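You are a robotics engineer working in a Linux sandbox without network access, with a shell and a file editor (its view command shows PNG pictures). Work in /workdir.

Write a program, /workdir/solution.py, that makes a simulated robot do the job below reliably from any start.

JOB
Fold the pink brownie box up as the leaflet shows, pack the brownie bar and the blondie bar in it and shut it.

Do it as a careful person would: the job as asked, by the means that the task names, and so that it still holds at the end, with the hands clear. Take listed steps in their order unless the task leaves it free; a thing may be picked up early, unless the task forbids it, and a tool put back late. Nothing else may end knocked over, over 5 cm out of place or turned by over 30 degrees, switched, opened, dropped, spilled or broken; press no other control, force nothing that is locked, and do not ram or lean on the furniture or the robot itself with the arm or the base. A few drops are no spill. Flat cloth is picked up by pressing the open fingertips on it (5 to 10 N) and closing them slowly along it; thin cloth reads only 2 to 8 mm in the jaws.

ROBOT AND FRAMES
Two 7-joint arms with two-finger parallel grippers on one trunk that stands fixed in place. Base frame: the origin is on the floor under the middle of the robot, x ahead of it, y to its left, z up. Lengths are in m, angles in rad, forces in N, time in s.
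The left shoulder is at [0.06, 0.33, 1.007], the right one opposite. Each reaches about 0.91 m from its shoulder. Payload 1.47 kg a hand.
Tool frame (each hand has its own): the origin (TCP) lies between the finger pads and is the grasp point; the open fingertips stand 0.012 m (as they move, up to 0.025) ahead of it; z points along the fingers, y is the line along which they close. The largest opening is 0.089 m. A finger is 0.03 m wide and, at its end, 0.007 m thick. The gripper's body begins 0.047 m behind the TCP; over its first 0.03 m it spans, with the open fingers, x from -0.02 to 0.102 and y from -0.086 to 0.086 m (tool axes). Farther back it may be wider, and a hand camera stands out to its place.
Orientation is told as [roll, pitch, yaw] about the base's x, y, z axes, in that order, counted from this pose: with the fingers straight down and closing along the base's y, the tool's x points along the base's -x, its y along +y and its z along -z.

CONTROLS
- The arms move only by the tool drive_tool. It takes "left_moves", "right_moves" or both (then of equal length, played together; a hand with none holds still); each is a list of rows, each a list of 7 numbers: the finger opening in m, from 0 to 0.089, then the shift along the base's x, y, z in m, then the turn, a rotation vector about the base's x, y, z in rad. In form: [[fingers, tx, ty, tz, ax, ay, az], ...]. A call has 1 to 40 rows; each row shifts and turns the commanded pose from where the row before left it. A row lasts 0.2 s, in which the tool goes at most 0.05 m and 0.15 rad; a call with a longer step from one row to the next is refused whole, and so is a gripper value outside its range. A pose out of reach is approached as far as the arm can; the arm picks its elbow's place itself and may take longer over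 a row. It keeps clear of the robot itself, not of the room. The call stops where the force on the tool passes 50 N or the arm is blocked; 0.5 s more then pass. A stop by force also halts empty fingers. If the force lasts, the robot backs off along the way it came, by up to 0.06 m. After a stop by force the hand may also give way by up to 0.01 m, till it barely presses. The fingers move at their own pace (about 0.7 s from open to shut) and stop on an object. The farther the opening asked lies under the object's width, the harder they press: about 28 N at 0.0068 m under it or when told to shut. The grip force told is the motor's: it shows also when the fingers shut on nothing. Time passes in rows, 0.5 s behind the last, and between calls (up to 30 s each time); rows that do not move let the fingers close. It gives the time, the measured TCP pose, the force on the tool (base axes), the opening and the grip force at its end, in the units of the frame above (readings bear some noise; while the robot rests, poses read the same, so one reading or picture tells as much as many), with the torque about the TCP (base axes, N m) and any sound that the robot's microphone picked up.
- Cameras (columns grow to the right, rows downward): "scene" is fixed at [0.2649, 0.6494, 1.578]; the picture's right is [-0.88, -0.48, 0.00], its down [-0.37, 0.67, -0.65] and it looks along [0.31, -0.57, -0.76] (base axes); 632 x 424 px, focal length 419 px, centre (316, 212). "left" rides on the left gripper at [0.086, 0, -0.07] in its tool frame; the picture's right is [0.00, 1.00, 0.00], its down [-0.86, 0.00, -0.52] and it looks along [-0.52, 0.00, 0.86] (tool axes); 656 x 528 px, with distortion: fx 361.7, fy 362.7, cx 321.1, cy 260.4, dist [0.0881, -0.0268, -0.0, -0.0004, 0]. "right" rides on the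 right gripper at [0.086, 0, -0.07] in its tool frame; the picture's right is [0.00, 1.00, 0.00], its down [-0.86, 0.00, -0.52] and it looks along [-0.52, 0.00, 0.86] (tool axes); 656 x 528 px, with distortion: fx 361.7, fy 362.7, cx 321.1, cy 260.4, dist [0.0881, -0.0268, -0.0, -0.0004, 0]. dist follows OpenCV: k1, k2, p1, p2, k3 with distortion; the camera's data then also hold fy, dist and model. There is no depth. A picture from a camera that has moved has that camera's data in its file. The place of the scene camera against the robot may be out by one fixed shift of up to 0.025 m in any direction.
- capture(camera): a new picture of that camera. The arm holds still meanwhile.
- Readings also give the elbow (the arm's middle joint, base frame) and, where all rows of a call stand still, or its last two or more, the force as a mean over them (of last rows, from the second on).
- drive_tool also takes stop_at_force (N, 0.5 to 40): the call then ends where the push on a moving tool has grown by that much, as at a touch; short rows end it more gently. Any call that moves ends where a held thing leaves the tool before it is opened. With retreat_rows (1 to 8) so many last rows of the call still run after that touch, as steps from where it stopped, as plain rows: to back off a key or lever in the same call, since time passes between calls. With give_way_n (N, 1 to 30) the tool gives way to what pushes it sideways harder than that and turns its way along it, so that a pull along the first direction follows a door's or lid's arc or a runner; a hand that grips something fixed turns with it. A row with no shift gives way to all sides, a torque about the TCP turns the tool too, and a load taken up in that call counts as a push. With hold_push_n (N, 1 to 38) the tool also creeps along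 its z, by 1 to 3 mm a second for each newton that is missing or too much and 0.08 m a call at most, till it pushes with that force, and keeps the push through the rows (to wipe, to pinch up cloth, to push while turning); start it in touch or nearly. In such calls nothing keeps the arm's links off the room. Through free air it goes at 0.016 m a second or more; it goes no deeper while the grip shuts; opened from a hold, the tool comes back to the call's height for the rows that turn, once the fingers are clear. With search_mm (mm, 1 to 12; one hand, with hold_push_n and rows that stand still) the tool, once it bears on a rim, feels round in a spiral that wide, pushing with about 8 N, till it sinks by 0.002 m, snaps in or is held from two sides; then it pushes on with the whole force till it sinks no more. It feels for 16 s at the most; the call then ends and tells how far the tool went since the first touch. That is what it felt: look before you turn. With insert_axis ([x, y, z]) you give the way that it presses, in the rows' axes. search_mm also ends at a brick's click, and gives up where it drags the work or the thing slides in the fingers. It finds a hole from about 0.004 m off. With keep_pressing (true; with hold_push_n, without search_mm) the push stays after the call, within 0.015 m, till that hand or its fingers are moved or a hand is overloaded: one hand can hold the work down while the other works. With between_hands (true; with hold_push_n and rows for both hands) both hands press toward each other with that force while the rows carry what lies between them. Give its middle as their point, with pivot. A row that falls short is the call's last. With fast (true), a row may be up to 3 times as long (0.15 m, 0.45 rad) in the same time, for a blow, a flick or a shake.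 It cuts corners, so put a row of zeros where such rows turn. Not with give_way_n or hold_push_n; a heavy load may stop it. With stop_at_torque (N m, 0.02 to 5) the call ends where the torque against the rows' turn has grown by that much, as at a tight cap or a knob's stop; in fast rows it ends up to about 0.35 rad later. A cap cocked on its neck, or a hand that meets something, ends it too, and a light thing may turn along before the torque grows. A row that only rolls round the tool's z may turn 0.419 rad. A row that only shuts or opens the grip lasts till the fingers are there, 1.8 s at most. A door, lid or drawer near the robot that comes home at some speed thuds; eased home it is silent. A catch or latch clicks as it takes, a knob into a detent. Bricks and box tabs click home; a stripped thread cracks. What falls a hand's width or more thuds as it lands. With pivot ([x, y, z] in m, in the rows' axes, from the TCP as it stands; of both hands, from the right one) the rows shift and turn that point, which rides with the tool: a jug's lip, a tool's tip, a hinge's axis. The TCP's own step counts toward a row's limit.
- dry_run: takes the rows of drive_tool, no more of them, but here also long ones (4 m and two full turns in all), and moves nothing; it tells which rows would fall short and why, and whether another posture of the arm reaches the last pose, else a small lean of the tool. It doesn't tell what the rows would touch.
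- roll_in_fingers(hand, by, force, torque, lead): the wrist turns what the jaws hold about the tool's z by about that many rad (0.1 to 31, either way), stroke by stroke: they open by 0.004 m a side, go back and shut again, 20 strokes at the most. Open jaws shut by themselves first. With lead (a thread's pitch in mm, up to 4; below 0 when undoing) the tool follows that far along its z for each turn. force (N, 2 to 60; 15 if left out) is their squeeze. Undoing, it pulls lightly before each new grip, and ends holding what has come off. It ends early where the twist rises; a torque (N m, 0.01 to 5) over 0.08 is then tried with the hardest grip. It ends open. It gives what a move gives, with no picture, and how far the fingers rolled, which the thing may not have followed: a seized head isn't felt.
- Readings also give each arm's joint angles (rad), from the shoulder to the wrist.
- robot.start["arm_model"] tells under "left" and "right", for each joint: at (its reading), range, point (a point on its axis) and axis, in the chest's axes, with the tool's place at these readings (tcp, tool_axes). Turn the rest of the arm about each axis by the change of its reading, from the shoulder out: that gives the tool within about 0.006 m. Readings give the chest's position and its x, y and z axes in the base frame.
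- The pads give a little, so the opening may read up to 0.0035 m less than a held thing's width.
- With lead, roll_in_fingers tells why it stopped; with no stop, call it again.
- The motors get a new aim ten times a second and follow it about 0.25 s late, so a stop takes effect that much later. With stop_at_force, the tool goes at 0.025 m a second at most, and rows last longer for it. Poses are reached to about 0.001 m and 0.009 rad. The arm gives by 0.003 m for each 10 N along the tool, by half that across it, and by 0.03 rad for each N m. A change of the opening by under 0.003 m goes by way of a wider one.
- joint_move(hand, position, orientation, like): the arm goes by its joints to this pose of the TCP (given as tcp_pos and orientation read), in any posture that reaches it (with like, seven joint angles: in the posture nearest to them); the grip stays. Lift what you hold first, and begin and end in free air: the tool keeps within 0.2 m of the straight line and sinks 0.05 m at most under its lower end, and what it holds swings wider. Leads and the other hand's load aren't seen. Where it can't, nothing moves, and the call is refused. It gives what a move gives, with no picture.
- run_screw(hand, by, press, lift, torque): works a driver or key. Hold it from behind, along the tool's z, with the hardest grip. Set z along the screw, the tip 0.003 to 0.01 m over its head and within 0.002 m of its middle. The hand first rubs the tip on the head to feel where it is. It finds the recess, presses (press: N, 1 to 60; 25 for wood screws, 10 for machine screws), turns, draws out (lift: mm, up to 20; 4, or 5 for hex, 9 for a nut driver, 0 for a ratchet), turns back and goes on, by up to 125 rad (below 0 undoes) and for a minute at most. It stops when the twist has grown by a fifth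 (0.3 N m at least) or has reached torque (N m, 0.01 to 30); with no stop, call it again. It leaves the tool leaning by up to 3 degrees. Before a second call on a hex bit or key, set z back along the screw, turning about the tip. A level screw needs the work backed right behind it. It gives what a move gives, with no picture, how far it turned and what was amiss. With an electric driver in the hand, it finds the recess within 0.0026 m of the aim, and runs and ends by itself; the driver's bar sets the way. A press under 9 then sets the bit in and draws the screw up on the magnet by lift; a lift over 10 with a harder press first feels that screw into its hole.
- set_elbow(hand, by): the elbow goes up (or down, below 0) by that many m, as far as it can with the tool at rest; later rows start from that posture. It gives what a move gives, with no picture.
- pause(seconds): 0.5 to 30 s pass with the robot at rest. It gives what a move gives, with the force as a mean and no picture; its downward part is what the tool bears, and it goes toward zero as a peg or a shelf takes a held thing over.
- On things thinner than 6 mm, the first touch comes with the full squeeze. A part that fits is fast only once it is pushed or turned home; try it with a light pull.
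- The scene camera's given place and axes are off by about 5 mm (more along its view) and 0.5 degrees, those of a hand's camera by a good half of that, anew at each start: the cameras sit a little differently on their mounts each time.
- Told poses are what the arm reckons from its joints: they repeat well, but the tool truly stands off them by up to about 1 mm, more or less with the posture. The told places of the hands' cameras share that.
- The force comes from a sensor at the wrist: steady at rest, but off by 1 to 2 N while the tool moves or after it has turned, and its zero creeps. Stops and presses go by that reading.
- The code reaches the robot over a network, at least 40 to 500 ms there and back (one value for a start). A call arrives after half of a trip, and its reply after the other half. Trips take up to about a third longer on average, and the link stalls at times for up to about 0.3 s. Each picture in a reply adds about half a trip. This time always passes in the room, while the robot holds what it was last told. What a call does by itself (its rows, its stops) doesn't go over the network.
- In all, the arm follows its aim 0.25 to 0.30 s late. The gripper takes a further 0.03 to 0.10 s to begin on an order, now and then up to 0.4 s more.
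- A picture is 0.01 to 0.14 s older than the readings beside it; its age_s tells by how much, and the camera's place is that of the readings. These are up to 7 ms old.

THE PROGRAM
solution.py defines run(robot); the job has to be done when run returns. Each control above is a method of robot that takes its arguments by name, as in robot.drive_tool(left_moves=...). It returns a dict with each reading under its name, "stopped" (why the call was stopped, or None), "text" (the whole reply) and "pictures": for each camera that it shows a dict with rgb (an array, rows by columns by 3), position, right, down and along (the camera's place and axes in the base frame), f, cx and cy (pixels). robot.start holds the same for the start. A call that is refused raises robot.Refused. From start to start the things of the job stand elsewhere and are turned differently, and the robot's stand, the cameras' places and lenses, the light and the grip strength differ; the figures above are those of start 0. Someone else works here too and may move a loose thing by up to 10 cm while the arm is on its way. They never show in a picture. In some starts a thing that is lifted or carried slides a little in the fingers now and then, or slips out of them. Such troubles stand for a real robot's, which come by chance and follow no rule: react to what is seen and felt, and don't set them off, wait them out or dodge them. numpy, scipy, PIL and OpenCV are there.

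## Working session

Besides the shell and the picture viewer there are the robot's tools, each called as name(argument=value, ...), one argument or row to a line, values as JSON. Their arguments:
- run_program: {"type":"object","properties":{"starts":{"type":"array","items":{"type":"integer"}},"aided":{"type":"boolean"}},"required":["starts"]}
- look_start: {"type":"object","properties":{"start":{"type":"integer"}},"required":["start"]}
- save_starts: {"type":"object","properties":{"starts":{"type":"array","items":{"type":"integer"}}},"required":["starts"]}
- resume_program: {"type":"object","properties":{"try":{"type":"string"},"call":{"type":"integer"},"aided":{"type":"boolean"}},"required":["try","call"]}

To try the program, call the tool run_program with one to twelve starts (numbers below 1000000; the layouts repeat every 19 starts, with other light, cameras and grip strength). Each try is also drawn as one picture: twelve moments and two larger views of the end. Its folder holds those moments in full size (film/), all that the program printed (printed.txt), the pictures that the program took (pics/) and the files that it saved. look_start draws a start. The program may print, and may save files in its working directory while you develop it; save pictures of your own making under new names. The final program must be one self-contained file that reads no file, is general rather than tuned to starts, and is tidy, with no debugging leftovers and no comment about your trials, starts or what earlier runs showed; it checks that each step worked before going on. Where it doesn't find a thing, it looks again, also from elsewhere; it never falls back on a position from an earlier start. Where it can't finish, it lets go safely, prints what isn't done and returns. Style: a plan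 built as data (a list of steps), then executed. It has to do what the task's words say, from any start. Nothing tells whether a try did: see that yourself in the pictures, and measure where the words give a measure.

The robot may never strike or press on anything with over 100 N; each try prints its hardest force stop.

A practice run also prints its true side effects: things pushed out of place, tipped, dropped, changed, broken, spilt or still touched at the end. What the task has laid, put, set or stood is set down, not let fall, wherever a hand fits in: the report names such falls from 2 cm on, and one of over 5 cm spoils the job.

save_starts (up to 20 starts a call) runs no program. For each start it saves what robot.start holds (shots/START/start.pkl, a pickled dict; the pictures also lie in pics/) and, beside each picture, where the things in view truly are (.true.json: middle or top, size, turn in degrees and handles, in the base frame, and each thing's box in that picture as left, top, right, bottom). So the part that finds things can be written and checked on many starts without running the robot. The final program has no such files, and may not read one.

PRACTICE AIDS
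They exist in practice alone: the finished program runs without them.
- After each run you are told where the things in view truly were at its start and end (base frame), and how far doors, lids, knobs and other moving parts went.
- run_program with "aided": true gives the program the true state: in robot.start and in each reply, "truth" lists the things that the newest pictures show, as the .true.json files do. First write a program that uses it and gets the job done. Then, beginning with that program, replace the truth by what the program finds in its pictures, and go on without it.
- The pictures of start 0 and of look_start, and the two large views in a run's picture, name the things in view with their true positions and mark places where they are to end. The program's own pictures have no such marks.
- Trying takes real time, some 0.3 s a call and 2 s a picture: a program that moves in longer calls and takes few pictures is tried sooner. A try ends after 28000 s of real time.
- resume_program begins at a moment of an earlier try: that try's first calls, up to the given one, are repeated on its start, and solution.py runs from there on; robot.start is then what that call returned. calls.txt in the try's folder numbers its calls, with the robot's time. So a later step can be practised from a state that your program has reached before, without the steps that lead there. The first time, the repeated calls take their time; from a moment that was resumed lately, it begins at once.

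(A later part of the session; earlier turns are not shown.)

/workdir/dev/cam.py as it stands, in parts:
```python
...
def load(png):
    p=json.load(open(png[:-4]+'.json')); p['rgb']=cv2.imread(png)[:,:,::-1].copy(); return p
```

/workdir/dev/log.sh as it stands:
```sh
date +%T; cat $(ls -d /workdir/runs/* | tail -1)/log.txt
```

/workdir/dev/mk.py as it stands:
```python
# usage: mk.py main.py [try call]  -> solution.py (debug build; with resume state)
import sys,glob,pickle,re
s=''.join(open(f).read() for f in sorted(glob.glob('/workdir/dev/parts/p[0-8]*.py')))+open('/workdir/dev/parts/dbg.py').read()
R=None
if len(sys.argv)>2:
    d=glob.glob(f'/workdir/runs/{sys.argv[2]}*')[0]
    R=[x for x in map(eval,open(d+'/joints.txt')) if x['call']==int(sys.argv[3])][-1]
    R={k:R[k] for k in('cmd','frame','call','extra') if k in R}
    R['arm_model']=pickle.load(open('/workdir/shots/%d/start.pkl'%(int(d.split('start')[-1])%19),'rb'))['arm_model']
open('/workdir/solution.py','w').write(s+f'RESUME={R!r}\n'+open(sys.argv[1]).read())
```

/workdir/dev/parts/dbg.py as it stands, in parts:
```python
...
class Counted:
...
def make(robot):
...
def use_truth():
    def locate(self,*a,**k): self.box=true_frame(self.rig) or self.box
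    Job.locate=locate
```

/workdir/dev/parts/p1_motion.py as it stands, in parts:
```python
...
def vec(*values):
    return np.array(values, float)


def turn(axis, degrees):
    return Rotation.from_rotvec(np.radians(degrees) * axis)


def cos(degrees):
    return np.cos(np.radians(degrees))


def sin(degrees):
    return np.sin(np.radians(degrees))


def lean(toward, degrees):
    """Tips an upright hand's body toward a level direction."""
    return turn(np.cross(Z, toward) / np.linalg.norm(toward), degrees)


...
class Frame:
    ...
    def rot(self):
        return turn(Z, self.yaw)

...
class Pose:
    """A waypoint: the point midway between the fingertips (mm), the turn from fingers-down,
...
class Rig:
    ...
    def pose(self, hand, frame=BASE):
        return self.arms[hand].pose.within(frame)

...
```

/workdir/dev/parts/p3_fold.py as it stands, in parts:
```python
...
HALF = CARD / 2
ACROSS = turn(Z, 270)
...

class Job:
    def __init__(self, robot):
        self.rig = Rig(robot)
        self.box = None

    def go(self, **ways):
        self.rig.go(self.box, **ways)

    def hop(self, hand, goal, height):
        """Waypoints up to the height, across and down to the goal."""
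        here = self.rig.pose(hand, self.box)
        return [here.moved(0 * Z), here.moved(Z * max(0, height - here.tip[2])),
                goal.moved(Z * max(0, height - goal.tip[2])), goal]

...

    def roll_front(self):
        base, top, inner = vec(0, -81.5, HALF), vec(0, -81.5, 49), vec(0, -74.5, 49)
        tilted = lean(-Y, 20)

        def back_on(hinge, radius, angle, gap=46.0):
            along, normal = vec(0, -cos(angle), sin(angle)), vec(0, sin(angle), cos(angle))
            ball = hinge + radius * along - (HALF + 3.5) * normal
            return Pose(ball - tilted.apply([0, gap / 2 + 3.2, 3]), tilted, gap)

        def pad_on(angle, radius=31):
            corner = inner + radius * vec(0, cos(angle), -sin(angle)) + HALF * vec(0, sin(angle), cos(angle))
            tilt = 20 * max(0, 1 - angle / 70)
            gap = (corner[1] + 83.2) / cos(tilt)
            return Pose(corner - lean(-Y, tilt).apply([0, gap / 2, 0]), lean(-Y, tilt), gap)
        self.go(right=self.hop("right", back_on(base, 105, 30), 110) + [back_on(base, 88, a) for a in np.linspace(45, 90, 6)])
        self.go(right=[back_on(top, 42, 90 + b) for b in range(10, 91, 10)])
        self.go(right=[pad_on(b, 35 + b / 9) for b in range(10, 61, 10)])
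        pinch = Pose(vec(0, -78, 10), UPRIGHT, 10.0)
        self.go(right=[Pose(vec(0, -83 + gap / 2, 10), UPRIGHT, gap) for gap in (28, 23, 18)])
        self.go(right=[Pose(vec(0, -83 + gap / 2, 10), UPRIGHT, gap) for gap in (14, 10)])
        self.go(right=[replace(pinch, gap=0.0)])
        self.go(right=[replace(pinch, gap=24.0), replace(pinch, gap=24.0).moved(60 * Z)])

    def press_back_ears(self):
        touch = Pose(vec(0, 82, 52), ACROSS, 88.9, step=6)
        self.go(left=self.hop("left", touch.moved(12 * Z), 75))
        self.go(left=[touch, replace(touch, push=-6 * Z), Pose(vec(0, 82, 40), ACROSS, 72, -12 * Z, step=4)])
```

View /workdir/m.png

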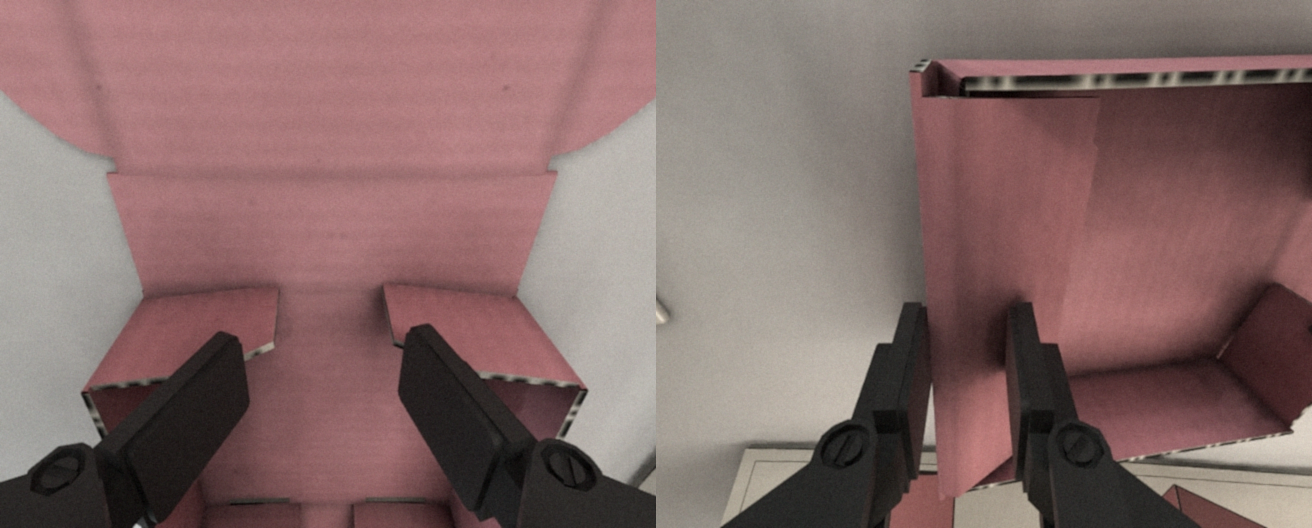

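```bash
cd /workdir; cat > dev/q.py <<'E'
import sys,glob,numpy as np
d=glob.glob(f'/workdir/runs/{sys.argv[1]}*')[0]
for x in map(eval,open(d+'/joints.txt')):
    if x['call']>=int(sys.argv[2]):
        T={t['name'][17:]:t for t in x.get('truth',[])}
        print(x['call'],x['left_gripper_force'],x['right_gripper_width'],x['right_gripper_force'],[T[k]['now'] for k in sys.argv[3:] if k in T])
E
python3 dev/q.py 026 46 'front wall' 'wall top' 'inner wall'; python3 dev/q.py 025 39 'front wall' 'wall top' 'inner wall'; python3 - <<'E'
import json,numpy as np
R={}
for s in range(19):
    T={}
    for c in ('scene','left','right'):
        for t in json.load(open(f'/workdir/shots/{s}/pics/000_{c}.true.json'))['things']: T[t['name'][17:] if 'pink' in t['name'] else t['name']]=t
    b=T['']; c=complex(*b['centre'][:2]); r=np.exp(-1j*np.radians(b['yaw']))
    for k,t in T.items():
        if 'pivot' in t:
            for f in('centre','pivot','handles'):
                if f in t:
                    p=t[f] if f!='handles' else t[f][0]
                    R.setdefault((k,f),[]).append((complex(*p[:2])-c)*r*1e3)
for k,v in sorted(R.items()):
    if 'right' not in k[0]: print(k,np.round(np.mean(v),1),len(v))
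E
```

```text
46 2.9 0.0485 1.3 [90.5, 65.0, 12.1]
48 6.3 0.0307 1.2 [90.0, 97.7, 50.7]
49 5.6 0.0238 14.3 [89.1, 96.8, 61.6]
50 4.5 0.0224 22.6 [88.7, 94.8, 65.0]
51 4.7 0.0224 22.4 [88.7, 94.3, 65.6]
52 3.9 0.0251 1.6 [82.3, 76.2, 46.5]
39 0.5 0.0479 1.4 [90.5, 66.5, 12.6]
40 0.7 0.0396 3.7 [90.1, 70.4, 39.5]
42 2.7 0.0251 1.3 [90.4, 98.5, 45.9]
43 1.7 0.0188 22.2 [88.9, 97.6, 60.8]
44 1.8 0.0185 21.6 [88.7, 97.4, 61.3]
45 0.9 0.03 0.0 [51.7, 56.0, 31.7]
('back wall', 'centre') (0.1+105.9j) 19
('back wall', 'pivot') 81.6j 19
('front wall', 'centre') (0.2-105.7j) 18
('front wall', 'pivot') (0.1-81.5j) 18
('inner wall', 'centre') (0.1-160.1j) 15
('inner wall', 'handles') (0.2-175.3j) 15
('inner wall', 'pivot') (0.3-136.2j) 15
('left back ear', 'centre') (-100.5+105.3j) 19
('left back ear', 'handles') (-90.7+125.7j) 19
('left back ear', 'pivot') (-101.2+78.3j) 19
('left front ear', 'centre') (-100.3-107.5j) 17
('left front ear', 'handles') (-90.7-130.1j) 17
('left front ear', 'pivot') (-101-78.1j) 17
('left lid wing', 'centre') (-90.4+209.2j) 18
('left lid wing', 'handles') (-103.9+220.5j) 18
('left lid wing', 'pivot') (-71.8+206.4j) 18
('left side', 'centre') (-100.6+0.1j) 19
('left side', 'pivot') (-76.4+0.1j) 19
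('lid', 'centre') (-0.2+206.3j) 15
('lid', 'pivot') (-0.1+129.6j) 15
('lid flap', 'centre') (0.9+301.9j) 4
('lid flap', 'handles') (0.9+314.3j) 4
('lid flap', 'pivot') (0.5+282.3j) 4
('wall top', 'centre') (0.1-133.1j) 18
('wall top', 'pivot') (0.1-129.4j) 18
```

```bash
cd /workdir
cat > dev/main.py <<'E'
def run(robot):
    use_truth(); job=make(robot); job.locate()
    def P(gap,tilt,z=7,told=None):
        r=lean(-Y,tilt); return Pose(vec(0,-83,z)+r.apply([0,gap/2,0]),r,gap if told is None else told)
    for a in ((26,0,8),(22,0,6,0),(20,7,5,0),(18,14,4,0),(14,20,3,0),(10,20,3,0),(10,10,5,0),(10,0,7,0)):
        job.go(right=[P(*a)])
    job.go(right=[replace(P(10,0),gap=24)])
    job.rig.robot.capture(camera='right')
E
python3 dev/mk.py dev/main.py 026 48
```

```text
(no output)
```

resume_program(
  try="026_start7",
  call=48,
  aided=true,
)

```text
start 7: the program ran to its end; ended at 164 s after 10 calls; force stops 0; side effects: bake box inner is still touched; bake box right back ear is still touched; bake box left back ear is still touched; picture: runs/027_start7/film.png
truly, at the start (base frame, m): pink brownie box middle [0.491, 0.127, 0.785], turned -8.0 degrees; brownie bar middle [0.466, -0.186, 0.8], turned 94.0 degrees; pink brownie box inside top [0.492, 0.129, 0.787], turned -8.0 degrees; blondie bar middle [0.376, -0.192, 0.8], turned 94.0 degrees; serving slab middle [0.421, -0.189, 0.787], turned 94.0 degrees; pink brownie box left side middle [0.392, 0.14, 0.785], turned to -0.0 degrees (shut 90.0, open 0.0); pink brownie box left front ear middle [0.377, 0.034, 0.785], turned to -0.0 degrees (shut 90.0, open 0.0); pink brownie box left back ear middle [0.406, 0.245, 0.785], turned to 0.0 degrees (shut 90.0, open 0.0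); pink brownie box inner wall middle [0.47, -0.032, 0.785], turned to 0.0 degrees (shut 90.0, open 0.0); pink brownie box front wall middle [0.477, 0.022, 0.785], turned to -0.0 degrees (shut 90.0, open 0.0); pink brownie box wall top middle [0.474, -0.005, 0.785], turned to -0.0 degrees (shut 90.0, open 0.0); pink brownie box back wall middle [0.506, 0.232, 0.785], turned to -0.0 degrees (shut 90.0, open 0.0); pink brownie box left lid wing middle [0.43, 0.346, 0.785], turned to 0.0 degrees (shut 90.0, open 0.0); pink brownie box right side middle [0.591, 0.113, 0.785], turned to -0.0 degrees (shut 90.0, open 0.0); pink brownie box right front ear middle [0.577, 0.007, 0.785], turned to -0.0 degrees (shut 90.0, open 0.0); pink brownie box lid middle [0.519, 0.331, 0.785], turned to 0.0 degrees (shut 90.0, open 0.0)
truly, at the end (base frame, m): pink brownie box middle [0.493, 0.127, 0.785], turned -7.0 degrees; brownie bar middle [0.466, -0.186, 0.8], turned 94.0 degrees; pink brownie box inside top [0.493, 0.129, 0.787], turned -7.0 degrees; blondie bar middle [0.376, -0.192, 0.8], turned 94.0 degrees; pink brownie box inner wall middle [0.484, 0.058, 0.813], turned to 94.0 degrees (shut 90.0, open 0.0); pink brownie box front wall middle [0.483, 0.046, 0.809], turned to 88.7 degrees (shut 90.0, open 0.0); pink brownie box wall top middle [0.483, 0.049, 0.834], turned to 72.2 degrees (shut 90.0, open 0.0); pink brownie box left front ear middle [0.437, 0.055, 0.808], turned to 89.6 degrees (shut 90.0, open 0.0); pink brownie box left back ear middle [0.455, 0.214, 0.808], turned to 84.5 degrees (shut 90.0, open 0.0); pink brownie box right front ear middle [0.529, 0.044, 0.808], turned to 89.6 degrees (shut 90.0, open 0.0); pink brownie box back wall middle [0.506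, 0.232, 0.785], turned to 0.2 degrees (shut 90.0, open 0.0); pink brownie box right back ear middle [0.552, 0.201, 0.808], turned to 84.3 degrees (shut 90.0, open 0.0); pink brownie box left side middle [0.418, 0.137, 0.809], turned to 91.8 degrees (shut 90.0, open 0.0); pink brownie box right side middle [0.568, 0.118, 0.809], turned to 91.8 degrees (shut 90.0, open 0.0); pink brownie box lid middle [0.519, 0.332, 0.785], turned to -0.1 degrees (shut 90.0, open 0.0); pink brownie box left lid wing middle [0.43, 0.346, 0.785], turned to 0.0 degrees (shut 90.0, open 0.0)
truly, parts that move: pink brownie box left side turns from 90 (shut) to 0 (open) degrees: -0 at the start, -0 to 92 on the way, 91.8 at the end; pink brownie box left front ear turns from 90 (shut) to 0 (open) degrees: -0 at the start, -0 to 90 on the way, 89.6 at the end; pink brownie box left back ear turns from 90 (shut) to 0 (open) degrees: 0 at the start, 0 to 87.5 on the way, 84.5 at the end; pink brownie box inner wall turns from 90 (shut) to 0 (open) degrees: 0 at the start, 0 to 94 on the way, 94 at the end; pink brownie box front wall turns from 90 (shut) to 0 (open) degrees: -0 at the start, -0 to 90.5 on the way, 88.7 at the end; pink brownie box wall top turns from 90 (shut) to 0 (open) degrees: -0 at the start, -0 to 97.9 on the way, 72.2 at the end; pink brownie box back wall turns from 90 (shut) to 0 (open) degrees: -0 at the start, -0 to 2.6 on the way, 0.2 at the end; pink brownie box left lid wing turns from 90 (shut) to 0 (open) degrees: 0 at the start, 0 to 0 on the way, 0 at the end
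```

```bash
cd /workdir; sh dev/log.sh; python3 dev/q.py 027 39 'front wall' 'wall top' 'inner wall'
```

```text
23:44:31
152.7 #49 run r[ -0.4 -69.8 10.3]g26 F[-0.2 1.1 3.8] lF[-8.3 -3.3 13. ] box[0. 0.]0.0 LS=92 RS=92 LFE=90 RFE=90 LBE=87 RBE=87 FW=90 WT=98 IW=57
153.8 #50 run r[ -0.1 -71.1 9.4]g24 F[-1.6 -1.9 8.4] lF[-8.5 -2.7 12.7] box[0. 0.]0.0 WT=94 IW=65
155.2 #51 run r[ -0.1 -72.8 9.1]g20 F[-1.5 -1.7 8. ] lF[-8.4 -2.3 12.4] box[-0. 0.2]-0.2 WT=84 IW=81
156.9 #52 run r[ 0. -73.7 8.5]g18 F[-0.7 0.3 7.4] lF[-8.4 -2.5 12.3] box[0.1 0.8]0.0 WT=79 IW=89
158.3 #53 run r[ 0.4 -74.4 9. ]g21 F[0.2 4.4 8.4] lF[-6.8 -2.9 10.9] box[ 1.2 -1.7]-0.2 LBE=85 RBE=84 FW=88 IW=87
159.2 #54 run r[ 0.4 -74.4 9. ]g22 F[1.2 7.5 7.1] lF[-6.8 -3.2 10.9] box[ 1.2 -1.7]-0.2
160.8 #55 run r[ 0.3 -76.1 8.4]g18 F[-0.9 1.3 6.6] lF[-6.6 -3.4 10.4] box[ 1.2 -1.7]-0.2 IW=92
161.9 #56 run r[ 0.3 -76.7 9.8]g17 F[0.7 0.8 5.4] lF[-6.4 -3.1 10.6] box[ 1.2 -1.7]-0.2 WT=76 IW=93
163.9 #57 run r[ -0. -77.4 6.7]g25 F[ 0.2 1.1 -0.2] lF[-6.8 -3. 10.3] box[ 1.2 -1.7]-0.2 WT=72
49 6.8 0.0264 1.4 [90.0, 97.9, 57.2]
50 5.6 0.0241 23.6 [89.1, 94.3, 65.1]
51 5.5 0.0201 20.0 [88.6, 84.2, 80.7]
52 5.7 0.0182 24.9 [88.7, 78.6, 89.4]
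53 4.6 0.0211 25.1 [88.4, 77.5, 87.1]
54 4.3 0.0215 24.8 [88.4, 77.4, 87.1]
55 4.4 0.0175 24.5 [88.8, 77.3, 91.5]
56 4.5 0.0168 24.2 [88.9, 76.4, 93.1]
57 4.4 0.0248 0.8 [88.7, 72.1, 94.0]
```

```bash
cd /workdir; python3 - <<'E'
s=open('dev/parts/p3_fold.py').read()
a=s.index('    def roll_front'); b=s.index('    def press_back_ears')
s=s[:a]+'''    def roll_front(self):
        self.go(right=self.hop("right", rolling_pose(30, 0, 52), 110) + [rolling_pose(wall, 0, 34) for wall in range(45, 91, 9)])
        for group in ((10, 20, 30, 40, 50, 60), (70, 80, 90), (100, 110), (120, 130), (140, 150), (160,), (170,), (180,)):
            self.go(right=[rolling_pose(90, bend, np.interp(bend, (0, 70, 180), (34, 41, 39))) for bend in group])
        pinch = self.rig.pose("right", self.box)
        self.go(right=[replace(pinch, gap=0.0)])
        self.go(right=[replace(pinch, gap=0.0, push=-15 * Z)])
        self.go(right=[replace(pinch, gap=24.0)])

'''+s[b:]
s=s.replace('class Job','''def rolling_pose(wall, bend, radius):
    """The inner fingertip on the inner wall, for a front wall at this angle with this bend over its top."""
    def along(angle):
        return vec(0, -cos(angle), sin(angle))
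    tilt = np.interp(bend, (90, 160), (20, 0))
    tilted, outward = lean(-Y, tilt), along(wall + bend - 90)
    stand_off = HALF - np.min(tilted.apply([[0, 0, 0], [0, 4, 0], [0, 7, 1.5]]) @ outward)
    corner = (vec(0, -81.5, HALF) + 48 * along(wall) + 7 * along(wall + min(0.8 * bend, 70))
              + radius * along(wall + bend) + stand_off * outward)
    gap = 56.0 if bend < 95 else (corner[1] + 83.5) / cos(tilt)
    return Pose(corner - tilted.apply(Y) * gap / 2, tilted, gap)


class Job''')
s=s.replace("Pose(vec(0, 82, 40), ACROSS, 72, -12 * Z, step=4)","Pose(vec(0, 82, 43), ACROSS, 77, -6 * Z, step=5),\n                      Pose(vec(0, 82, 36.5), ACROSS, 77, -11 * Z, step=5)")
open('dev/parts/p3_fold.py','w').write(s)
E
cat > dev/main.py <<'E'
def run(robot):
    use_truth(); job=make(robot); job.locate()
    job.press_back_ears()
    job.locate()
    job.roll_front()
    job.rig.robot.capture(camera='right')
E
python3 dev/mk.py dev/main.py 025 34
```

```text
(no output)
```

resume_program(
  try="025_start7",
  call=34,
  aided=true,
)

```text
start 7: the program ran to its end; ended at 151 s after 15 calls; force stops 0; side effects: bake box inner is still touched; bake box right back ear is still touched; bake box left back ear is still touched; picture: runs/028_start7/film.png
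truly, at the start (base frame, m): pink brownie box middle [0.491, 0.127, 0.785], turned -8.0 degrees; brownie bar middle [0.466, -0.186, 0.8], turned 94.0 degrees; pink brownie box inside top [0.492, 0.129, 0.787], turned -8.0 degrees; blondie bar middle [0.376, -0.192, 0.8], turned 94.0 degrees; serving slab middle [0.421, -0.189, 0.787], turned 94.0 degrees; pink brownie box left side middle [0.392, 0.14, 0.785], turned to -0.0 degrees (shut 90.0, open 0.0); pink brownie box left front ear middle [0.377, 0.034, 0.785], turned to -0.0 degrees (shut 90.0, open 0.0); pink brownie box left back ear middle [0.406, 0.245, 0.785], turned to 0.0 degrees (shut 90.0, open 0.0); pink brownie box inner wall middle [0.47, -0.032, 0.785], turned to 0.0 degrees (shut 90.0, open 0.0); pink brownie box front wall middle [0.477, 0.022, 0.785], turned to -0.0 degrees (shut 90.0, open 0.0); pink brownie box wall top middle [0.474, -0.005, 0.785], turned to -0.0 degrees (shut 90.0, open 0.0); pink brownie box back wall middle [0.506, 0.232, 0.785], turned to -0.0 degrees (shut 90.0, open 0.0); pink brownie box left lid wing middle [0.43, 0.346, 0.785], turned to 0.0 degrees (shut 90.0, open 0.0); pink brownie box right side middle [0.591, 0.113, 0.785], turned to -0.0 degrees (shut 90.0, open 0.0); pink brownie box right front ear middle [0.577, 0.007, 0.785], turned to -0.0 degrees (shut 90.0, open 0.0); pink brownie box lid middle [0.519, 0.331, 0.785], turned to 0.0 degrees (shut 90.0, open 0.0)
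truly, at the end (base frame, m): pink brownie box middle [0.491, 0.126, 0.785], turned -7.0 degrees; brownie bar middle [0.466, -0.186, 0.8], turned 94.0 degrees; pink brownie box inside top [0.491, 0.128, 0.787], turned -7.0 degrees; blondie bar middle [0.376, -0.192, 0.8], turned 94.0 degrees; pink brownie box wall top middle [0.481, 0.048, 0.833], turned to 90.0 degrees (shut 90.0, open 0.0); pink brownie box inner wall middle [0.482, 0.059, 0.811], turned to 71.9 degrees (shut 90.0, open 0.0); pink brownie box front wall middle [0.48, 0.045, 0.809], turned to 88.7 degrees (shut 90.0, open 0.0); pink brownie box left front ear middle [0.434, 0.054, 0.808], turned to 89.6 degrees (shut 90.0, open 0.0); pink brownie box right front ear middle [0.527, 0.042, 0.808], turned to 89.6 degrees (shut 90.0, open 0.0); pink brownie box left back ear middle [0.452, 0.212, 0.808], turned to 85.0 degrees (shut 90.0, open 0.0); pink brownie box back wall middle [0.504, 0.231, 0.785], turned to 0.1 degrees (shut 90.0, open 0.0); pink brownie box right back ear middle [0.549, 0.2, 0.808], turned to 84.0 degrees (shut 90.0, open 0.0); pink brownie box left side middle [0.415, 0.136, 0.809], turned to 91.6 degrees (shut 90.0, open 0.0); pink brownie box right side middle [0.566, 0.116, 0.809], turned to 91.6 degrees (shut 90.0, open 0.0); pink brownie box lid middle [0.517, 0.331, 0.785], turned to -0.1 degrees (shut 90.0, open 0.0); pink brownie box left lid wing middle [0.427, 0.345, 0.785], turned to 0.0 degrees (shut 90.0, open 0.0)
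truly, parts that move: pink brownie box left side turns from 90 (shut) to 0 (open) degrees: -0 at the start, -0 to 92 on the way, 91.6 at the end; pink brownie box left front ear turns from 90 (shut) to 0 (open) degrees: -0 at the start, -0 to 90 on the way, 89.6 at the end; pink brownie box left back ear turns from 90 (shut) to 0 (open) degrees: 0 at the start, 0 to 88.3 on the way, 85 at the end; pink brownie box inner wall turns from 90 (shut) to 0 (open) degrees: 0 at the start, 0 to 72.4 on the way, 71.9 at the end; pink brownie box front wall turns from 90 (shut) to 0 (open) degrees: -0 at the start, -0 to 90.5 on the way, 88.7 at the end; pink brownie box wall top turns from 90 (shut) to 0 (open) degrees: -0 at the start, -0 to 94.5 on the way, 90 at the end; pink brownie box back wall turns from 90 (shut) to 0 (open) degrees: -0 at the start, -0 to 2.6 on the way, 0.1 at the end; pink brownie box left lid wing turns from 90 (shut) to 0 (open) degrees: 0 at the start, 0 to 0 on the way, 0 at the end
```

```bash
cd /workdir; sh dev/log.sh; python3 dev/q.py 028 39 'front wall' 'wall top' 'inner wall'
```

```text
23:46:32
130.7 #35 press_back_ears l[-0.8 81.2 63.9]g88 F[-5.4 -3. -0.2] box[0. 0.]0.0 LS=74 RS=74 LFE=82 RFE=83 LBE=84 RBE=83 FW=44
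132.8 #36 press_back_ears l[-0.2 81.1 37.2]g80 F[-4.9 -2.7 9.2] box[0. 0.]0.0 LS=92 RS=92 LFE=88 RFE=88
137.0 #37 roll_front r[ 0.5 -116.4 80.2]g56 F[ 0.6 -1.2 0.1] lF[-5.4 -1.1 9.8] box[-0. 0.2]-0.0 tilt2 LBE=87 RBE=86 FW=86 WT=4 IW=4 BW=3
138.8 #38 roll_front r[ 0.1 -70.1 66.5]g57 F[-0.5 -2.8 1.3] lF[-5.3 -2.8 9.8] box[-0. 0.2]-0.0 tilt2 LFE=90 RFE=90 FW=90 WT=34 IW=13
140.1 #39 roll_front r[ 0.6 -59.7 46.3]g58 F[ 0.2 -0.8 3.5] lF[-5.1 -4. 9.7] box[-0.1 0.6]-0.0 WT=61 BW=0
141.1 #40 roll_front r[ 0.5 -59.9 38.5]g51 F[-1.4 -3.8 8.1] lF[-4.9 -3.3 9.3] box[-0.1 0.6]-0.0 WT=69 IW=28
142.7 #41 roll_front r[ 0.6 -63.2 29.8]g43 F[-1.2 -3.3 8.8] lF[-5. -3.4 9.6] box[-0.1 0.6]-0.0 IW=56
143.8 #42 roll_front r[ 0.1 -67.7 20.8]g30 F[ 0.9 -0.1 3.2] lF[-5.2 -3. 10.6] box[-0.1 0.8]0.2 WT=89
145.2 #43 roll_front r[ 0.3 -70.9 17.1]g23 F[-0.4 0.5 3.6] lF[-5. -2.4 10.2] box[-0.1 0.8]0.2 WT=94 IW=62
146.0 #44 roll_front r[ 0.2 -72.3 16.8]g21 F[0.2 1.8 5.7] lF[-5.2 -2.9 10.1] box[-0.1 0.8]0.2 FW=89 IW=65
147.4 #45 roll_front r[ -0. -73.4 16.8]g20 F[1.3 5.1 5.6] lF[-5.2 -3.5 10.1] box[-0.1 0.6]-0.0 WT=91 IW=71
148.3 #46 roll_front r[ 0. -73.5 16.8]g20 F[1.1 5. 5.8] lF[-5.2 -3.6 10. ] box[-0. 0.4]-0.0
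149.3 #47 roll_front r[ -0. -73.6 16.8]g20 F[ 1.3 5. 19. ] lF[-5. -3.6 9.7] box[-0. 0.2]-0.0
150.9 #48 roll_front r[ -1.1 -75.8 12.6]g24 F[ 0.1 4.1 -0.2] lF[-5.7 -3.8 10.3] box[-0.3 -1.2]-0.4 LBE=85 RBE=84
39 3.8 0.0584 1.2 [90.5, 60.7, 12.7]
40 3.1 0.0512 4.4 [90.3, 68.9, 27.7]
41 3.3 0.0432 4.2 [90.1, 70.2, 55.6]
42 3.5 0.0297 1.2 [90.5, 89.0, 55.3]
43 3.2 0.0231 1.1 [90.2, 93.7, 61.6]
44 3.4 0.0208 12.1 [88.9, 94.5, 65.0]
45 3.0 0.0201 21.1 [88.7, 90.7, 70.9]
46 3.5 0.0201 21.1 [88.7, 90.3, 71.5]
47 3.6 0.0195 20.6 [88.6, 89.6, 72.4]
48 3.8 0.0244 2.4 [88.7, 90.0, 71.9]
```

```bash
cd /workdir; cat > dev/main.py <<'E'
def run(robot):
    use_truth(); job=make(robot); job.locate()
    def P(y,z,tilt,told=None):
        r=lean(Y,tilt); gap=(y+83+40*sin(tilt))/cos(tilt); return Pose(vec(0,y,z)-r.apply([0,gap/2,0]),r,gap if told is None else told)
    for a in ((-49,12,4),(-52,6,8),(-56,6,8),(-60,8,8,0),(-66,9,8,0),(-72,10,6,0),(-74,10,0,0),(-74,7,0,0)):
        job.go(right=[P(*a)])
    job.go(right=[P(-74,7,0,24)])
    job.go(right=[P(-74,70,0,24)])
    job.rig.robot.capture(camera='right')
E
python3 dev/mk.py dev/main.py 028 42
```

```text
(no output)
```

resume_program(
  try="028_start7",
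  call=42,
  aided=true,
)

```text
start 7: the program ran to its end; ended at 155 s after 11 calls; force stops 0; side effects: bake box front is still touched; bake box inner is still touched; bake box right back ear is still touched; bake box left back ear is still touched; picture: runs/029_start7/film.png
truly, at the start (base frame, m): pink brownie box middle [0.491, 0.127, 0.785], turned -8.0 degrees; brownie bar middle [0.466, -0.186, 0.8], turned 94.0 degrees; pink brownie box inside top [0.492, 0.129, 0.787], turned -8.0 degrees; blondie bar middle [0.376, -0.192, 0.8], turned 94.0 degrees; serving slab middle [0.421, -0.189, 0.787], turned 94.0 degrees; pink brownie box left side middle [0.392, 0.14, 0.785], turned to -0.0 degrees (shut 90.0, open 0.0); pink brownie box left front ear middle [0.377, 0.034, 0.785], turned to -0.0 degrees (shut 90.0, open 0.0); pink brownie box left back ear middle [0.406, 0.245, 0.785], turned to 0.0 degrees (shut 90.0, open 0.0); pink brownie box inner wall middle [0.47, -0.032, 0.785], turned to 0.0 degrees (shut 90.0, open 0.0); pink brownie box front wall middle [0.477, 0.022, 0.785], turned to -0.0 degrees (shut 90.0, open 0.0); pink brownie box wall top middle [0.474, -0.005, 0.785], turned to -0.0 degrees (shut 90.0, open 0.0); pink brownie box back wall middle [0.506, 0.232, 0.785], turned to -0.0 degrees (shut 90.0, open 0.0); pink brownie box left lid wing middle [0.43, 0.346, 0.785], turned to 0.0 degrees (shut 90.0, open 0.0); pink brownie box right side middle [0.591, 0.113, 0.785], turned to -0.0 degrees (shut 90.0, open 0.0); pink brownie box right front ear middle [0.577, 0.007, 0.785], turned to -0.0 degrees (shut 90.0, open 0.0); pink brownie box lid middle [0.519, 0.331, 0.785], turned to 0.0 degrees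 (shut 90.0, open 0.0)
truly, at the end (base frame, m): pink brownie box middle [0.491, 0.123, 0.798], turned -7.0 degrees; brownie bar middle [0.466, -0.186, 0.8], turned 94.0 degrees; pink brownie box inside top [0.492, 0.124, 0.799], turned -7.0 degrees; blondie bar middle [0.376, -0.192, 0.8], turned 94.0 degrees; pink brownie box wall top middle [0.482, 0.042, 0.861], turned to 54.5 degrees (shut 90.0, open 0.0); pink brownie box inner wall middle [0.485, 0.065, 0.852], turned to 68.3 degrees (shut 90.0, open 0.0); pink brownie box front wall middle [0.482, 0.041, 0.835], turned to 76.5 degrees (shut 90.0, open 0.0); pink brownie box back wall middle [0.504, 0.227, 0.785], turned to 9.1 degrees (shut 90.0, open 0.0); pink brownie box left back ear middle [0.453, 0.211, 0.808], turned to 85.5 degrees (shut 90.0, open 0.0); pink brownie box right back ear middle [0.55, 0.199, 0.808], turned to 85.2 degrees (shut 90.0, open 0.0); pink brownie box left front ear middle [0.436, 0.055, 0.833], turned to 89.2 degrees (shut 90.0, open 0.0); pink brownie box right front ear middle [0.529, 0.044, 0.833], turned to 89.2 degrees (shut 90.0, open 0.0); pink brownie box left side middle [0.417, 0.135, 0.822], turned to 91.7 degrees (shut 90.0, open 0.0); pink brownie box right side middle [0.567, 0.117, 0.822], turned to 91.7 degrees (shut 90.0, open 0.0); pink brownie box lid middle [0.516, 0.326, 0.785], turned to -0.0 degrees (shut 90.0, open 0.0); pink brownie box left lid wing middle [0.426, 0.34, 0.785], turned to 0.0 degrees (shut 90.0, open 0.0)
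truly, parts that move: pink brownie box left side turns from 90 (shut) to 0 (open) degrees: -0 at the start, -0 to 92 on the way, 91.7 at the end; pink brownie box left front ear turns from 90 (shut) to 0 (open) degrees: -0 at the start, -0 to 90 on the way, 89.2 at the end; pink brownie box left back ear turns from 90 (shut) to 0 (open) degrees: 0 at the start, 0 to 92.1 on the way, 85.5 at the end; pink brownie box inner wall turns from 90 (shut) to 0 (open) degrees: 0 at the start, 0 to 111.3 on the way, 68.3 at the end; pink brownie box front wall turns from 90 (shut) to 0 (open) degrees: -0 at the start, -0 to 90.5 on the way, 76.5 at the end; pink brownie box wall top turns from 90 (shut) to 0 (open) degrees: -0 at the start, -0 to 94.3 on the way, 54.5 at the end; pink brownie box back wall turns from 90 (shut) to 0 (open) degrees: -0 at the start, -0 to 9.1 on the way, 9.1 at the end; pink brownie box left lid wing turns from 90 (shut) to 0 (open) degrees: 0 at the start, 0 to 0 on the way, 0 at the end
```

```bash
cd /workdir; sh dev/log.sh; python3 dev/q.py 029 39 'front wall' 'wall top' 'inner wall'
```

```text
23:48:59
145.2 #43 run r[ -0.2 -67. 13.7]g37 F[-1.4 1.2 2. ] lF[-5. -2.6 10.2] box[0. 0.]0.0 LS=92 RS=92 LFE=90 RFE=90 LBE=87 RBE=86 FW=90 WT=89 IW=55
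146.0 #44 run r[ -0.3 -69.7 8.7]g37 F[-1. 1.9 0.4] lF[-5.3 -3.1 10.2] box[0.6 0.1]0.2 WT=93 IW=57
147.4 #45 run r[ 0.2 -71.9 7.7]g34 F[-0.3 2.5 -0.3] lF[-5.1 -2.7 10.1] box[ 0.8 -0.1]0.0 tilt1 IW=61
149.1 #46 run r[ 2.1 -75.9 11.3]g12 F[-1.1 -6.6 5.4] lF[-4.5 -1. 9.9] box[1.6 3.4]0.5 tilt2 LBE=92 RBE=92 WT=69 IW=111 BW=2
149.9 #47 run r[ 1.8 -75.9 11.6]g12 F[1.3 0.7 2.6] lF[-4.7 -1.4 10. ] box[1.6 3.2]0.4 tilt2
150.7 #48 run r[ 0.4 -77.4 12.2]g10 F[-1.5 0.2 4. ] lF[-4.8 -2.5 10. ] box[0.9 1.1]0.0 tilt3
151.6 #49 run r[ 1. -78.4 7.5]g9 F[ 0.9 2.5 -1.9] lF[-4.8 -3.7 10.1] box[1.2 0.1]0.2 tilt1 LBE=88 RBE=88
152.4 #50 run r[ 0.6 -78.6 5.7]g9 F[-0.4 1.3 -0.1] lF[-4.9 -4. 9.9] box[1. 0.1]0.0 BW=0
153.5 #51 run r[ 0.5 -78.5 6.6]g24 F[ 0.4 1.2 -0.1] lF[-4.8 -3.6 9.8] box[1. 0.1]0.0 IW=100
154.5 #52 run r[ 0.4 -78.9 69.8]g24 F[ 0. -1.2 -0.4] lF[-4.5 -1. 8.9] box[ 0.8 -4.9]0.1 tilt9 LBE=86 RBE=85 FW=76 WT=54 IW=68 BW=9
43 4.1 0.037 0.6 [90.3, 89.2, 55.4]
44 3.1 0.0373 1.2 [90.1, 93.2, 57.2]
45 3.3 0.0337 1.7 [89.9, 94.3, 60.9]
46 3.3 0.0116 24.5 [90.5, 69.0, 111.0]
47 3.7 0.0116 24.7 [90.5, 69.1, 110.9]
48 3.3 0.0096 24.3 [90.5, 69.0, 111.0]
49 2.5 0.0092 24.7 [90.0, 68.8, 111.3]
50 3.4 0.0092 24.4 [90.0, 69.0, 111.1]
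51 2.9 0.0244 0.6 [90.0, 69.2, 100.5]
52 2.8 0.0244 0.7 [76.3, 54.5, 68.5]
```

```bash
cd /workdir
cat > dev/clear.py <<'E'
import numpy as np
from scipy.spatial import cKDTree
def _box(x0,x1,y0,y1,z0,z1,s=6):
    g=np.stack(np.meshgrid(*[np.linspace(a,b,max(2,int((b-a)/s)+2)) for a,b in((x0,x1),(y0,y1),(z0,z1))],indexing='ij'),-1)
    m=np.ones(g.shape[:3],bool); m[1:-1,1:-1,1:-1]=0; return g[m]
def _cyl(r,z0,z1,s=8):
    a,z=np.meshgrid(np.linspace(0,2*np.pi,int(2*np.pi*r/s)),np.arange(z0,z1,s)); return np.c_[r*np.cos(a.ravel()),r*np.sin(a.ravel()),z.ravel()]
# hand frame: upright, yaw 0, origin at the closed tip; camera toward -x
BODY=np.vstack([_box(-22,22,-52,52,71,85),_box(-32,32,-52,52,85,98),_box(-40,40,-52,52,98,130),_box(-112,-80,-45,45,91,130),_box(-90,-30,-25,25,120,170),_box(30,65,-35,35,110,158),_cyl(40,130,280)])
def hand(pose):
    g=pose.gap/2; L=np.sqrt(55**2-(g-8.95)**2)-30
    f=np.vstack([_box(-15,15,g,g+7,0,12,4),_box(-15,15,g,g+11,12,38,4),_box(-15,15,g,g+25,38,52),_box(-18,18,g,g+42,52,80)])
    return pose.tip+pose.rot.apply(np.vstack([f,f*[1,-1,1],BODY+[0,0,L-24.3]]))
def gap(a,b):
    A,B=hand(a),hand(b); d,i=cKDTree(A).query(B); k=d.argmin(); return round(d[k]),B[k].round()
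E
cat > /tmp/t.py <<'E'
import sys; sys.path.insert(0,'/workdir/dev')
exec(open('/workdir/dev/parts/p1_motion.py').read()+open('/workdir/dev/parts/p3_fold.py').read())
from clear import *
for rx,rl in ((0,0),(0,20),(-20,0),(-20,10),(-40,0),(-40,10)):
  print(rx,rl,[ (ly,lx,yw,gap(Pose(vec(rx,-78,8),lean(-X,rl),9),Pose(vec(60,-75,53),lean(Y,ly)*lean(X,lx)*turn(Z,yw),0))[0]) for ly,lx,yw in((20,0,180),(35,0,180),(45,0,180),(35,0,225),(40,0,270),(30,10,180))])
E
python3 /tmp/t.py
```

```text
0 0 [(20, 0, 180, 1), (35, 0, 180, 0), (45, 0, 180, 1), (35, 0, 225, 0), (40, 0, 270, 1), (30, 10, 180, 1)]
0 20 [(20, 0, 180, 1), (35, 0, 180, 2), (45, 0, 180, 6), (35, 0, 225, 2), (40, 0, 270, 1), (30, 10, 180, 6)]
-20 0 [(20, 0, 180, 1), (35, 0, 180, 0), (45, 0, 180, 1), (35, 0, 225, 1), (40, 0, 270, 1), (30, 10, 180, 1)]
-20 10 [(20, 0, 180, 1), (35, 0, 180, 1), (45, 0, 180, 1), (35, 0, 225, 2), (40, 0, 270, 0), (30, 10, 180, 3)]
-40 0 [(20, 0, 180, 1), (35, 0, 180, 1), (45, 0, 180, 2), (35, 0, 225, 2), (40, 0, 270, 1), (30, 10, 180, 4)]
-40 10 [(20, 0, 180, 1), (35, 0, 180, 3), (45, 0, 180, 20), (35, 0, 225, 5), (40, 0, 270, 4), (30, 10, 180, 18)]
```

```bash
cd /workdir; python3 - <<'E'
import cv2,glob,numpy as np
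f=sorted(glob.glob('runs/029_start7/film/*.png')); print(f, cv2.imread(f[0]).shape)
g=sorted(glob.glob('runs/018_start7/film/*.png'))
def c(x):
    im=cv2.imread(x); h,w=im.shape[:2]; return cv2.resize(im[:int(h*.75),int(w*.2):int(w*.8)],(640,533),interpolation=cv2.INTER_CUBIC)
cv2.imwrite('m.png',np.hstack([c(f[-2]),c(g[4])]))
E
```

```text
['runs/029_start7/film/00_126s.png', 'runs/029_start7/film/01_126s.png', 'runs/029_start7/film/02_137s.png', 'runs/029_start7/film/03_137s.png', 'runs/029_start7/film/04_137s.png', 'runs/029_start7/film/05_145s.png', 'runs/029_start7/film/06_145s.png', 'runs/029_start7/film/07_153s.png', 'runs/029_start7/film/08_153s.png', 'runs/029_start7/film/09_153s.png', 'runs/029_start7/film/10_155s.png', 'runs/029_start7/film/11_155s.png'] (400, 640, 3)
```

View /workdir/m.png

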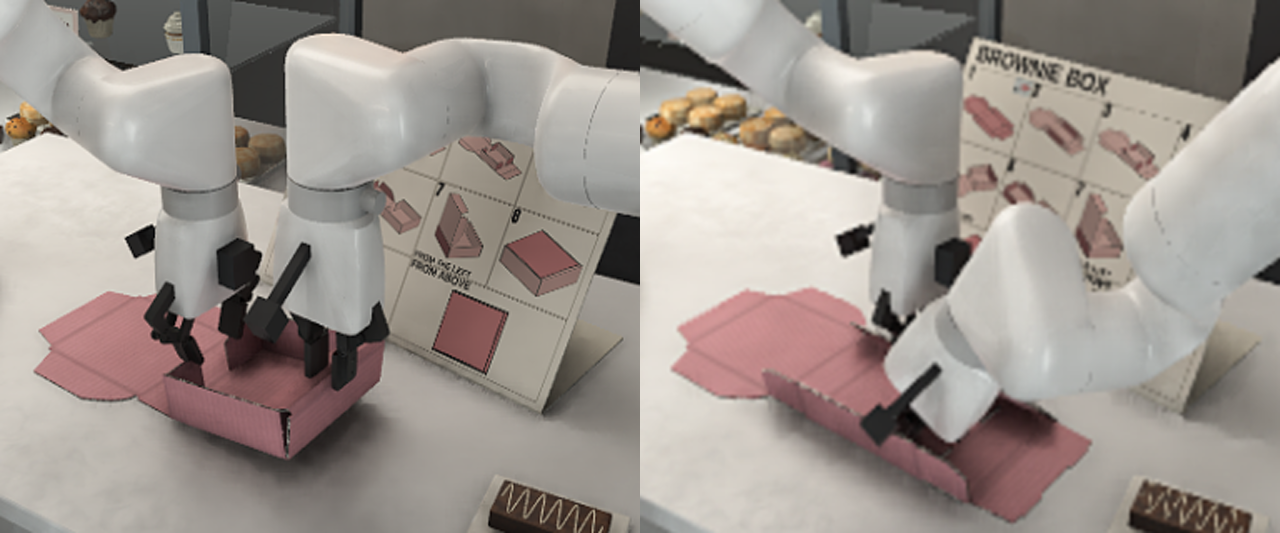

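```bash
cd /workdir; sed -i 's/_box(-112,-80,-45,45,91,130),_box(-90,-30,-25,25,120,170),_box(30,65,-35,35,110,158)/_box(-112,-80,-21,21,91,130),_box(-90,-30,-7,7,120,170),_box(30,65,-23,23,110,158)/' dev/clear.py; cat > dev/main.py <<'E'
def run(robot):
    use_truth(); job=make(robot); job.locate()
    def P(y,z,tilt,told=None,f=0):
        r=lean(Y,tilt); gap=(y+83+37*sin(tilt))/cos(tilt); return Pose(vec(0,y,z)-r.apply([0,gap/2,0]),r,gap if told is None else told,-f*Z)
    for a in ((-74,7,0,0,10),(-74,6,6,0,12),(-74,5,12,0,12),(-74,4,18,0,12),(-74,4,24,0,12)):
        job.go(right=[P(*a)])
    job.go(right=[P(-74,6,20,44)])
    job.rig.robot.capture(camera='right')
E
python3 dev/mk.py dev/main.py 029 50
```

```text
(no output)
```

resume_program(
  try="029_start7",
  call=50,
  aided=true,
)

```text
start 7: the program crashed; ended at 156 s after 4 calls; force stops 0; side effects: bake box is still touched; bake box front is still touched; bake box inner is still touched; bake box right back ear is still touched; bake box left back ear is still touched; picture: runs/030_start7/film.png
truly, at the start (base frame, m): pink brownie box middle [0.491, 0.127, 0.785], turned -8.0 degrees; brownie bar middle [0.466, -0.186, 0.8], turned 94.0 degrees; pink brownie box inside top [0.492, 0.129, 0.787], turned -8.0 degrees; blondie bar middle [0.376, -0.192, 0.8], turned 94.0 degrees; serving slab middle [0.421, -0.189, 0.787], turned 94.0 degrees; pink brownie box left side middle [0.392, 0.14, 0.785], turned to -0.0 degrees (shut 90.0, open 0.0); pink brownie box left front ear middle [0.377, 0.034, 0.785], turned to -0.0 degrees (shut 90.0, open 0.0); pink brownie box left back ear middle [0.406, 0.245, 0.785], turned to 0.0 degrees (shut 90.0, open 0.0);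 pink brownie box inner wall middle [0.47, -0.032, 0.785], turned to 0.0 degrees (shut 90.0, open 0.0); pink brownie box front wall middle [0.477, 0.022, 0.785], turned to -0.0 degrees (shut 90.0, open 0.0); pink brownie box wall top middle [0.474, -0.005, 0.785], turned to -0.0 degrees (shut 90.0, open 0.0); pink brownie box back wall middle [0.506, 0.232, 0.785], turned to -0.0 degrees (shut 90.0, open 0.0); pink brownie box left lid wing middle [0.43, 0.346, 0.785], turned to 0.0 degrees (shut 90.0, open 0.0); pink brownie box right side middle [0.591, 0.113, 0.785], turned to -0.0 degrees (shut 90.0, open 0.0); pink brownie box right front ear middle [0.577, 0.007, 0.785], turned to -0.0 degrees (shut 90.0, open 0.0); pink brownie box lid middle [0.519, 0.331, 0.785], turned to 0.0 degrees (shut 90.0, open 0.0)
truly, at the end (base frame, m): pink brownie box middle [0.492, 0.128, 0.785], turned -7.0 degrees; brownie bar middle [0.466, -0.186, 0.8], turned 94.0 degrees; pink brownie box inside top [0.492, 0.13, 0.787], turned -7.0 degrees; blondie bar middle [0.376, -0.192, 0.8], turned 94.0 degrees; pink brownie box inner wall middle [0.483, 0.054, 0.811], turned to 105.1 degrees (shut 90.0, open 0.0); pink brownie box front wall middle [0.482, 0.047, 0.809], turned to 90.5 degrees (shut 90.0, open 0.0); pink brownie box wall top middle [0.483, 0.051, 0.834], turned to 75.2 degrees (shut 90.0, open 0.0); pink brownie box left front ear middle [0.437, 0.056, 0.808], turned to 90.0 degrees (shut 90.0, open 0.0); pink brownie box right front ear middle [0.529, 0.045, 0.808], turned to 90.0 degrees (shut 90.0, open 0.0); pink brownie box left back ear middle [0.453, 0.213, 0.808], turned to 86.7 degrees (shut 90.0, open 0.0); pink brownie box right back ear middle [0.55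, 0.202, 0.808], turned to 86.4 degrees (shut 90.0, open 0.0); pink brownie box back wall middle [0.505, 0.233, 0.785], turned to 0.3 degrees (shut 90.0, open 0.0); pink brownie box left side middle [0.417, 0.137, 0.809], turned to 91.6 degrees (shut 90.0, open 0.0); pink brownie box right side middle [0.567, 0.119, 0.809], turned to 91.7 degrees (shut 90.0, open 0.0); pink brownie box lid middle [0.516, 0.333, 0.785], turned to -0.3 degrees (shut 90.0, open 0.0); pink brownie box left lid wing middle [0.427, 0.347, 0.785], turned to 0.0 degrees (shut 90.0, open 0.0)
truly, parts that move: pink brownie box left side turns from 90 (shut) to 0 (open) degrees: -0 at the start, -0 to 91.6 on the way, 91.6 at the end; pink brownie box left front ear turns from 90 (shut) to 0 (open) degrees: -0 at the start, -0 to 90 on the way, 90 at the end; pink brownie box left back ear turns from 90 (shut) to 0 (open) degrees: 0 at the start, 0 to 92.1 on the way, 86.7 at the end; pink brownie box inner wall turns from 90 (shut) to 0 (open) degrees: 0 at the start, 0 to 111.3 on the way, 105.1 at the end; pink brownie box front wall turns from 90 (shut) to 0 (open) degrees: -0 at the start, -0 to 90.5 on the way, 90.5 at the end; pink brownie box wall top turns from 90 (shut) to 0 (open) degrees: -0 at the start, -0 to 94.3 on the way, 75.2 at the end; pink brownie box back wall turns from 90 (shut) to 0 (open) degrees: -0 at the start, -0 to 2.6 on the way, 0.3 at the end; pink brownie box left lid wing turns from 90 (shut) to 0 (open) degrees: 0 at the start, 0 to 0 on the way, 0 at the end
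Traceback (most recent call last):
  File "solution.py", line 413, in run
    job.go(right=[P(*a)])
    ~~~~~~^^^^^^^^^^^^^^^
  File "solution.py", line 274, in go
    self.rig.go(self.box, **ways)
    ~~~~~~~~~~~^^^^^^^^^^^^^^^^^^
  File "solution.py", line 385, in _logged
    try: _go(self,frame,**ways)
         ~~~^^^^^^^^^^^^^^^^^^^
  File "solution.py", line 202, in go
    raise Trouble(stop)
<run_path>.Trouble: a pose is out of reach
```

```bash
cd /workdir; sh dev/log.sh; python3 dev/q.py 030 39 'front wall' 'wall top' 'inner wall'
```

```text
23:51:34
153.3 #51 run r[ -0.4 -78.8 5.2]g9 F[-0.5 0.3 8.6] lF[-4.7 -3.9 9.5] box[0. 0.]0.0 LS=92 RS=92 LFE=90 RFE=90 LBE=87 RBE=87 FW=90 WT=69 IW=111
154.1 #52 run r[ -0.3 -79.5 4.6]g11 F[-1.1 -0. 9.1] lF[-4.9 -3.8 9.4] box[0. 0.]0.0 WT=74 IW=106
154.9 #53 run r[ -0.3 -81.1 4.7]g15 F[-2.3 -1.3 9.6] lF[-5.1 -2.8 9.4] box[0. 0.]0.0
155.8 #54 run r[ -0.2 -81.1 4.6]g15 F[-1.4 0.9 7.6] box[0. 0.]0.0 right hand out of reach, approached as far as the arm can: row 1 (row 1: joint 1 at its end (1 is at the shoulder); short by 0.001 m and 0.105 rad)
51 3.6 0.0092 24.9 [90.0, 69.2, 110.9]
52 2.5 0.0109 24.8 [90.5, 73.9, 106.4]
53 2.8 0.0149 25.2 [90.5, 74.7, 105.6]
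54 3.1 0.0149 25.0 [90.5, 75.2, 105.1]
```

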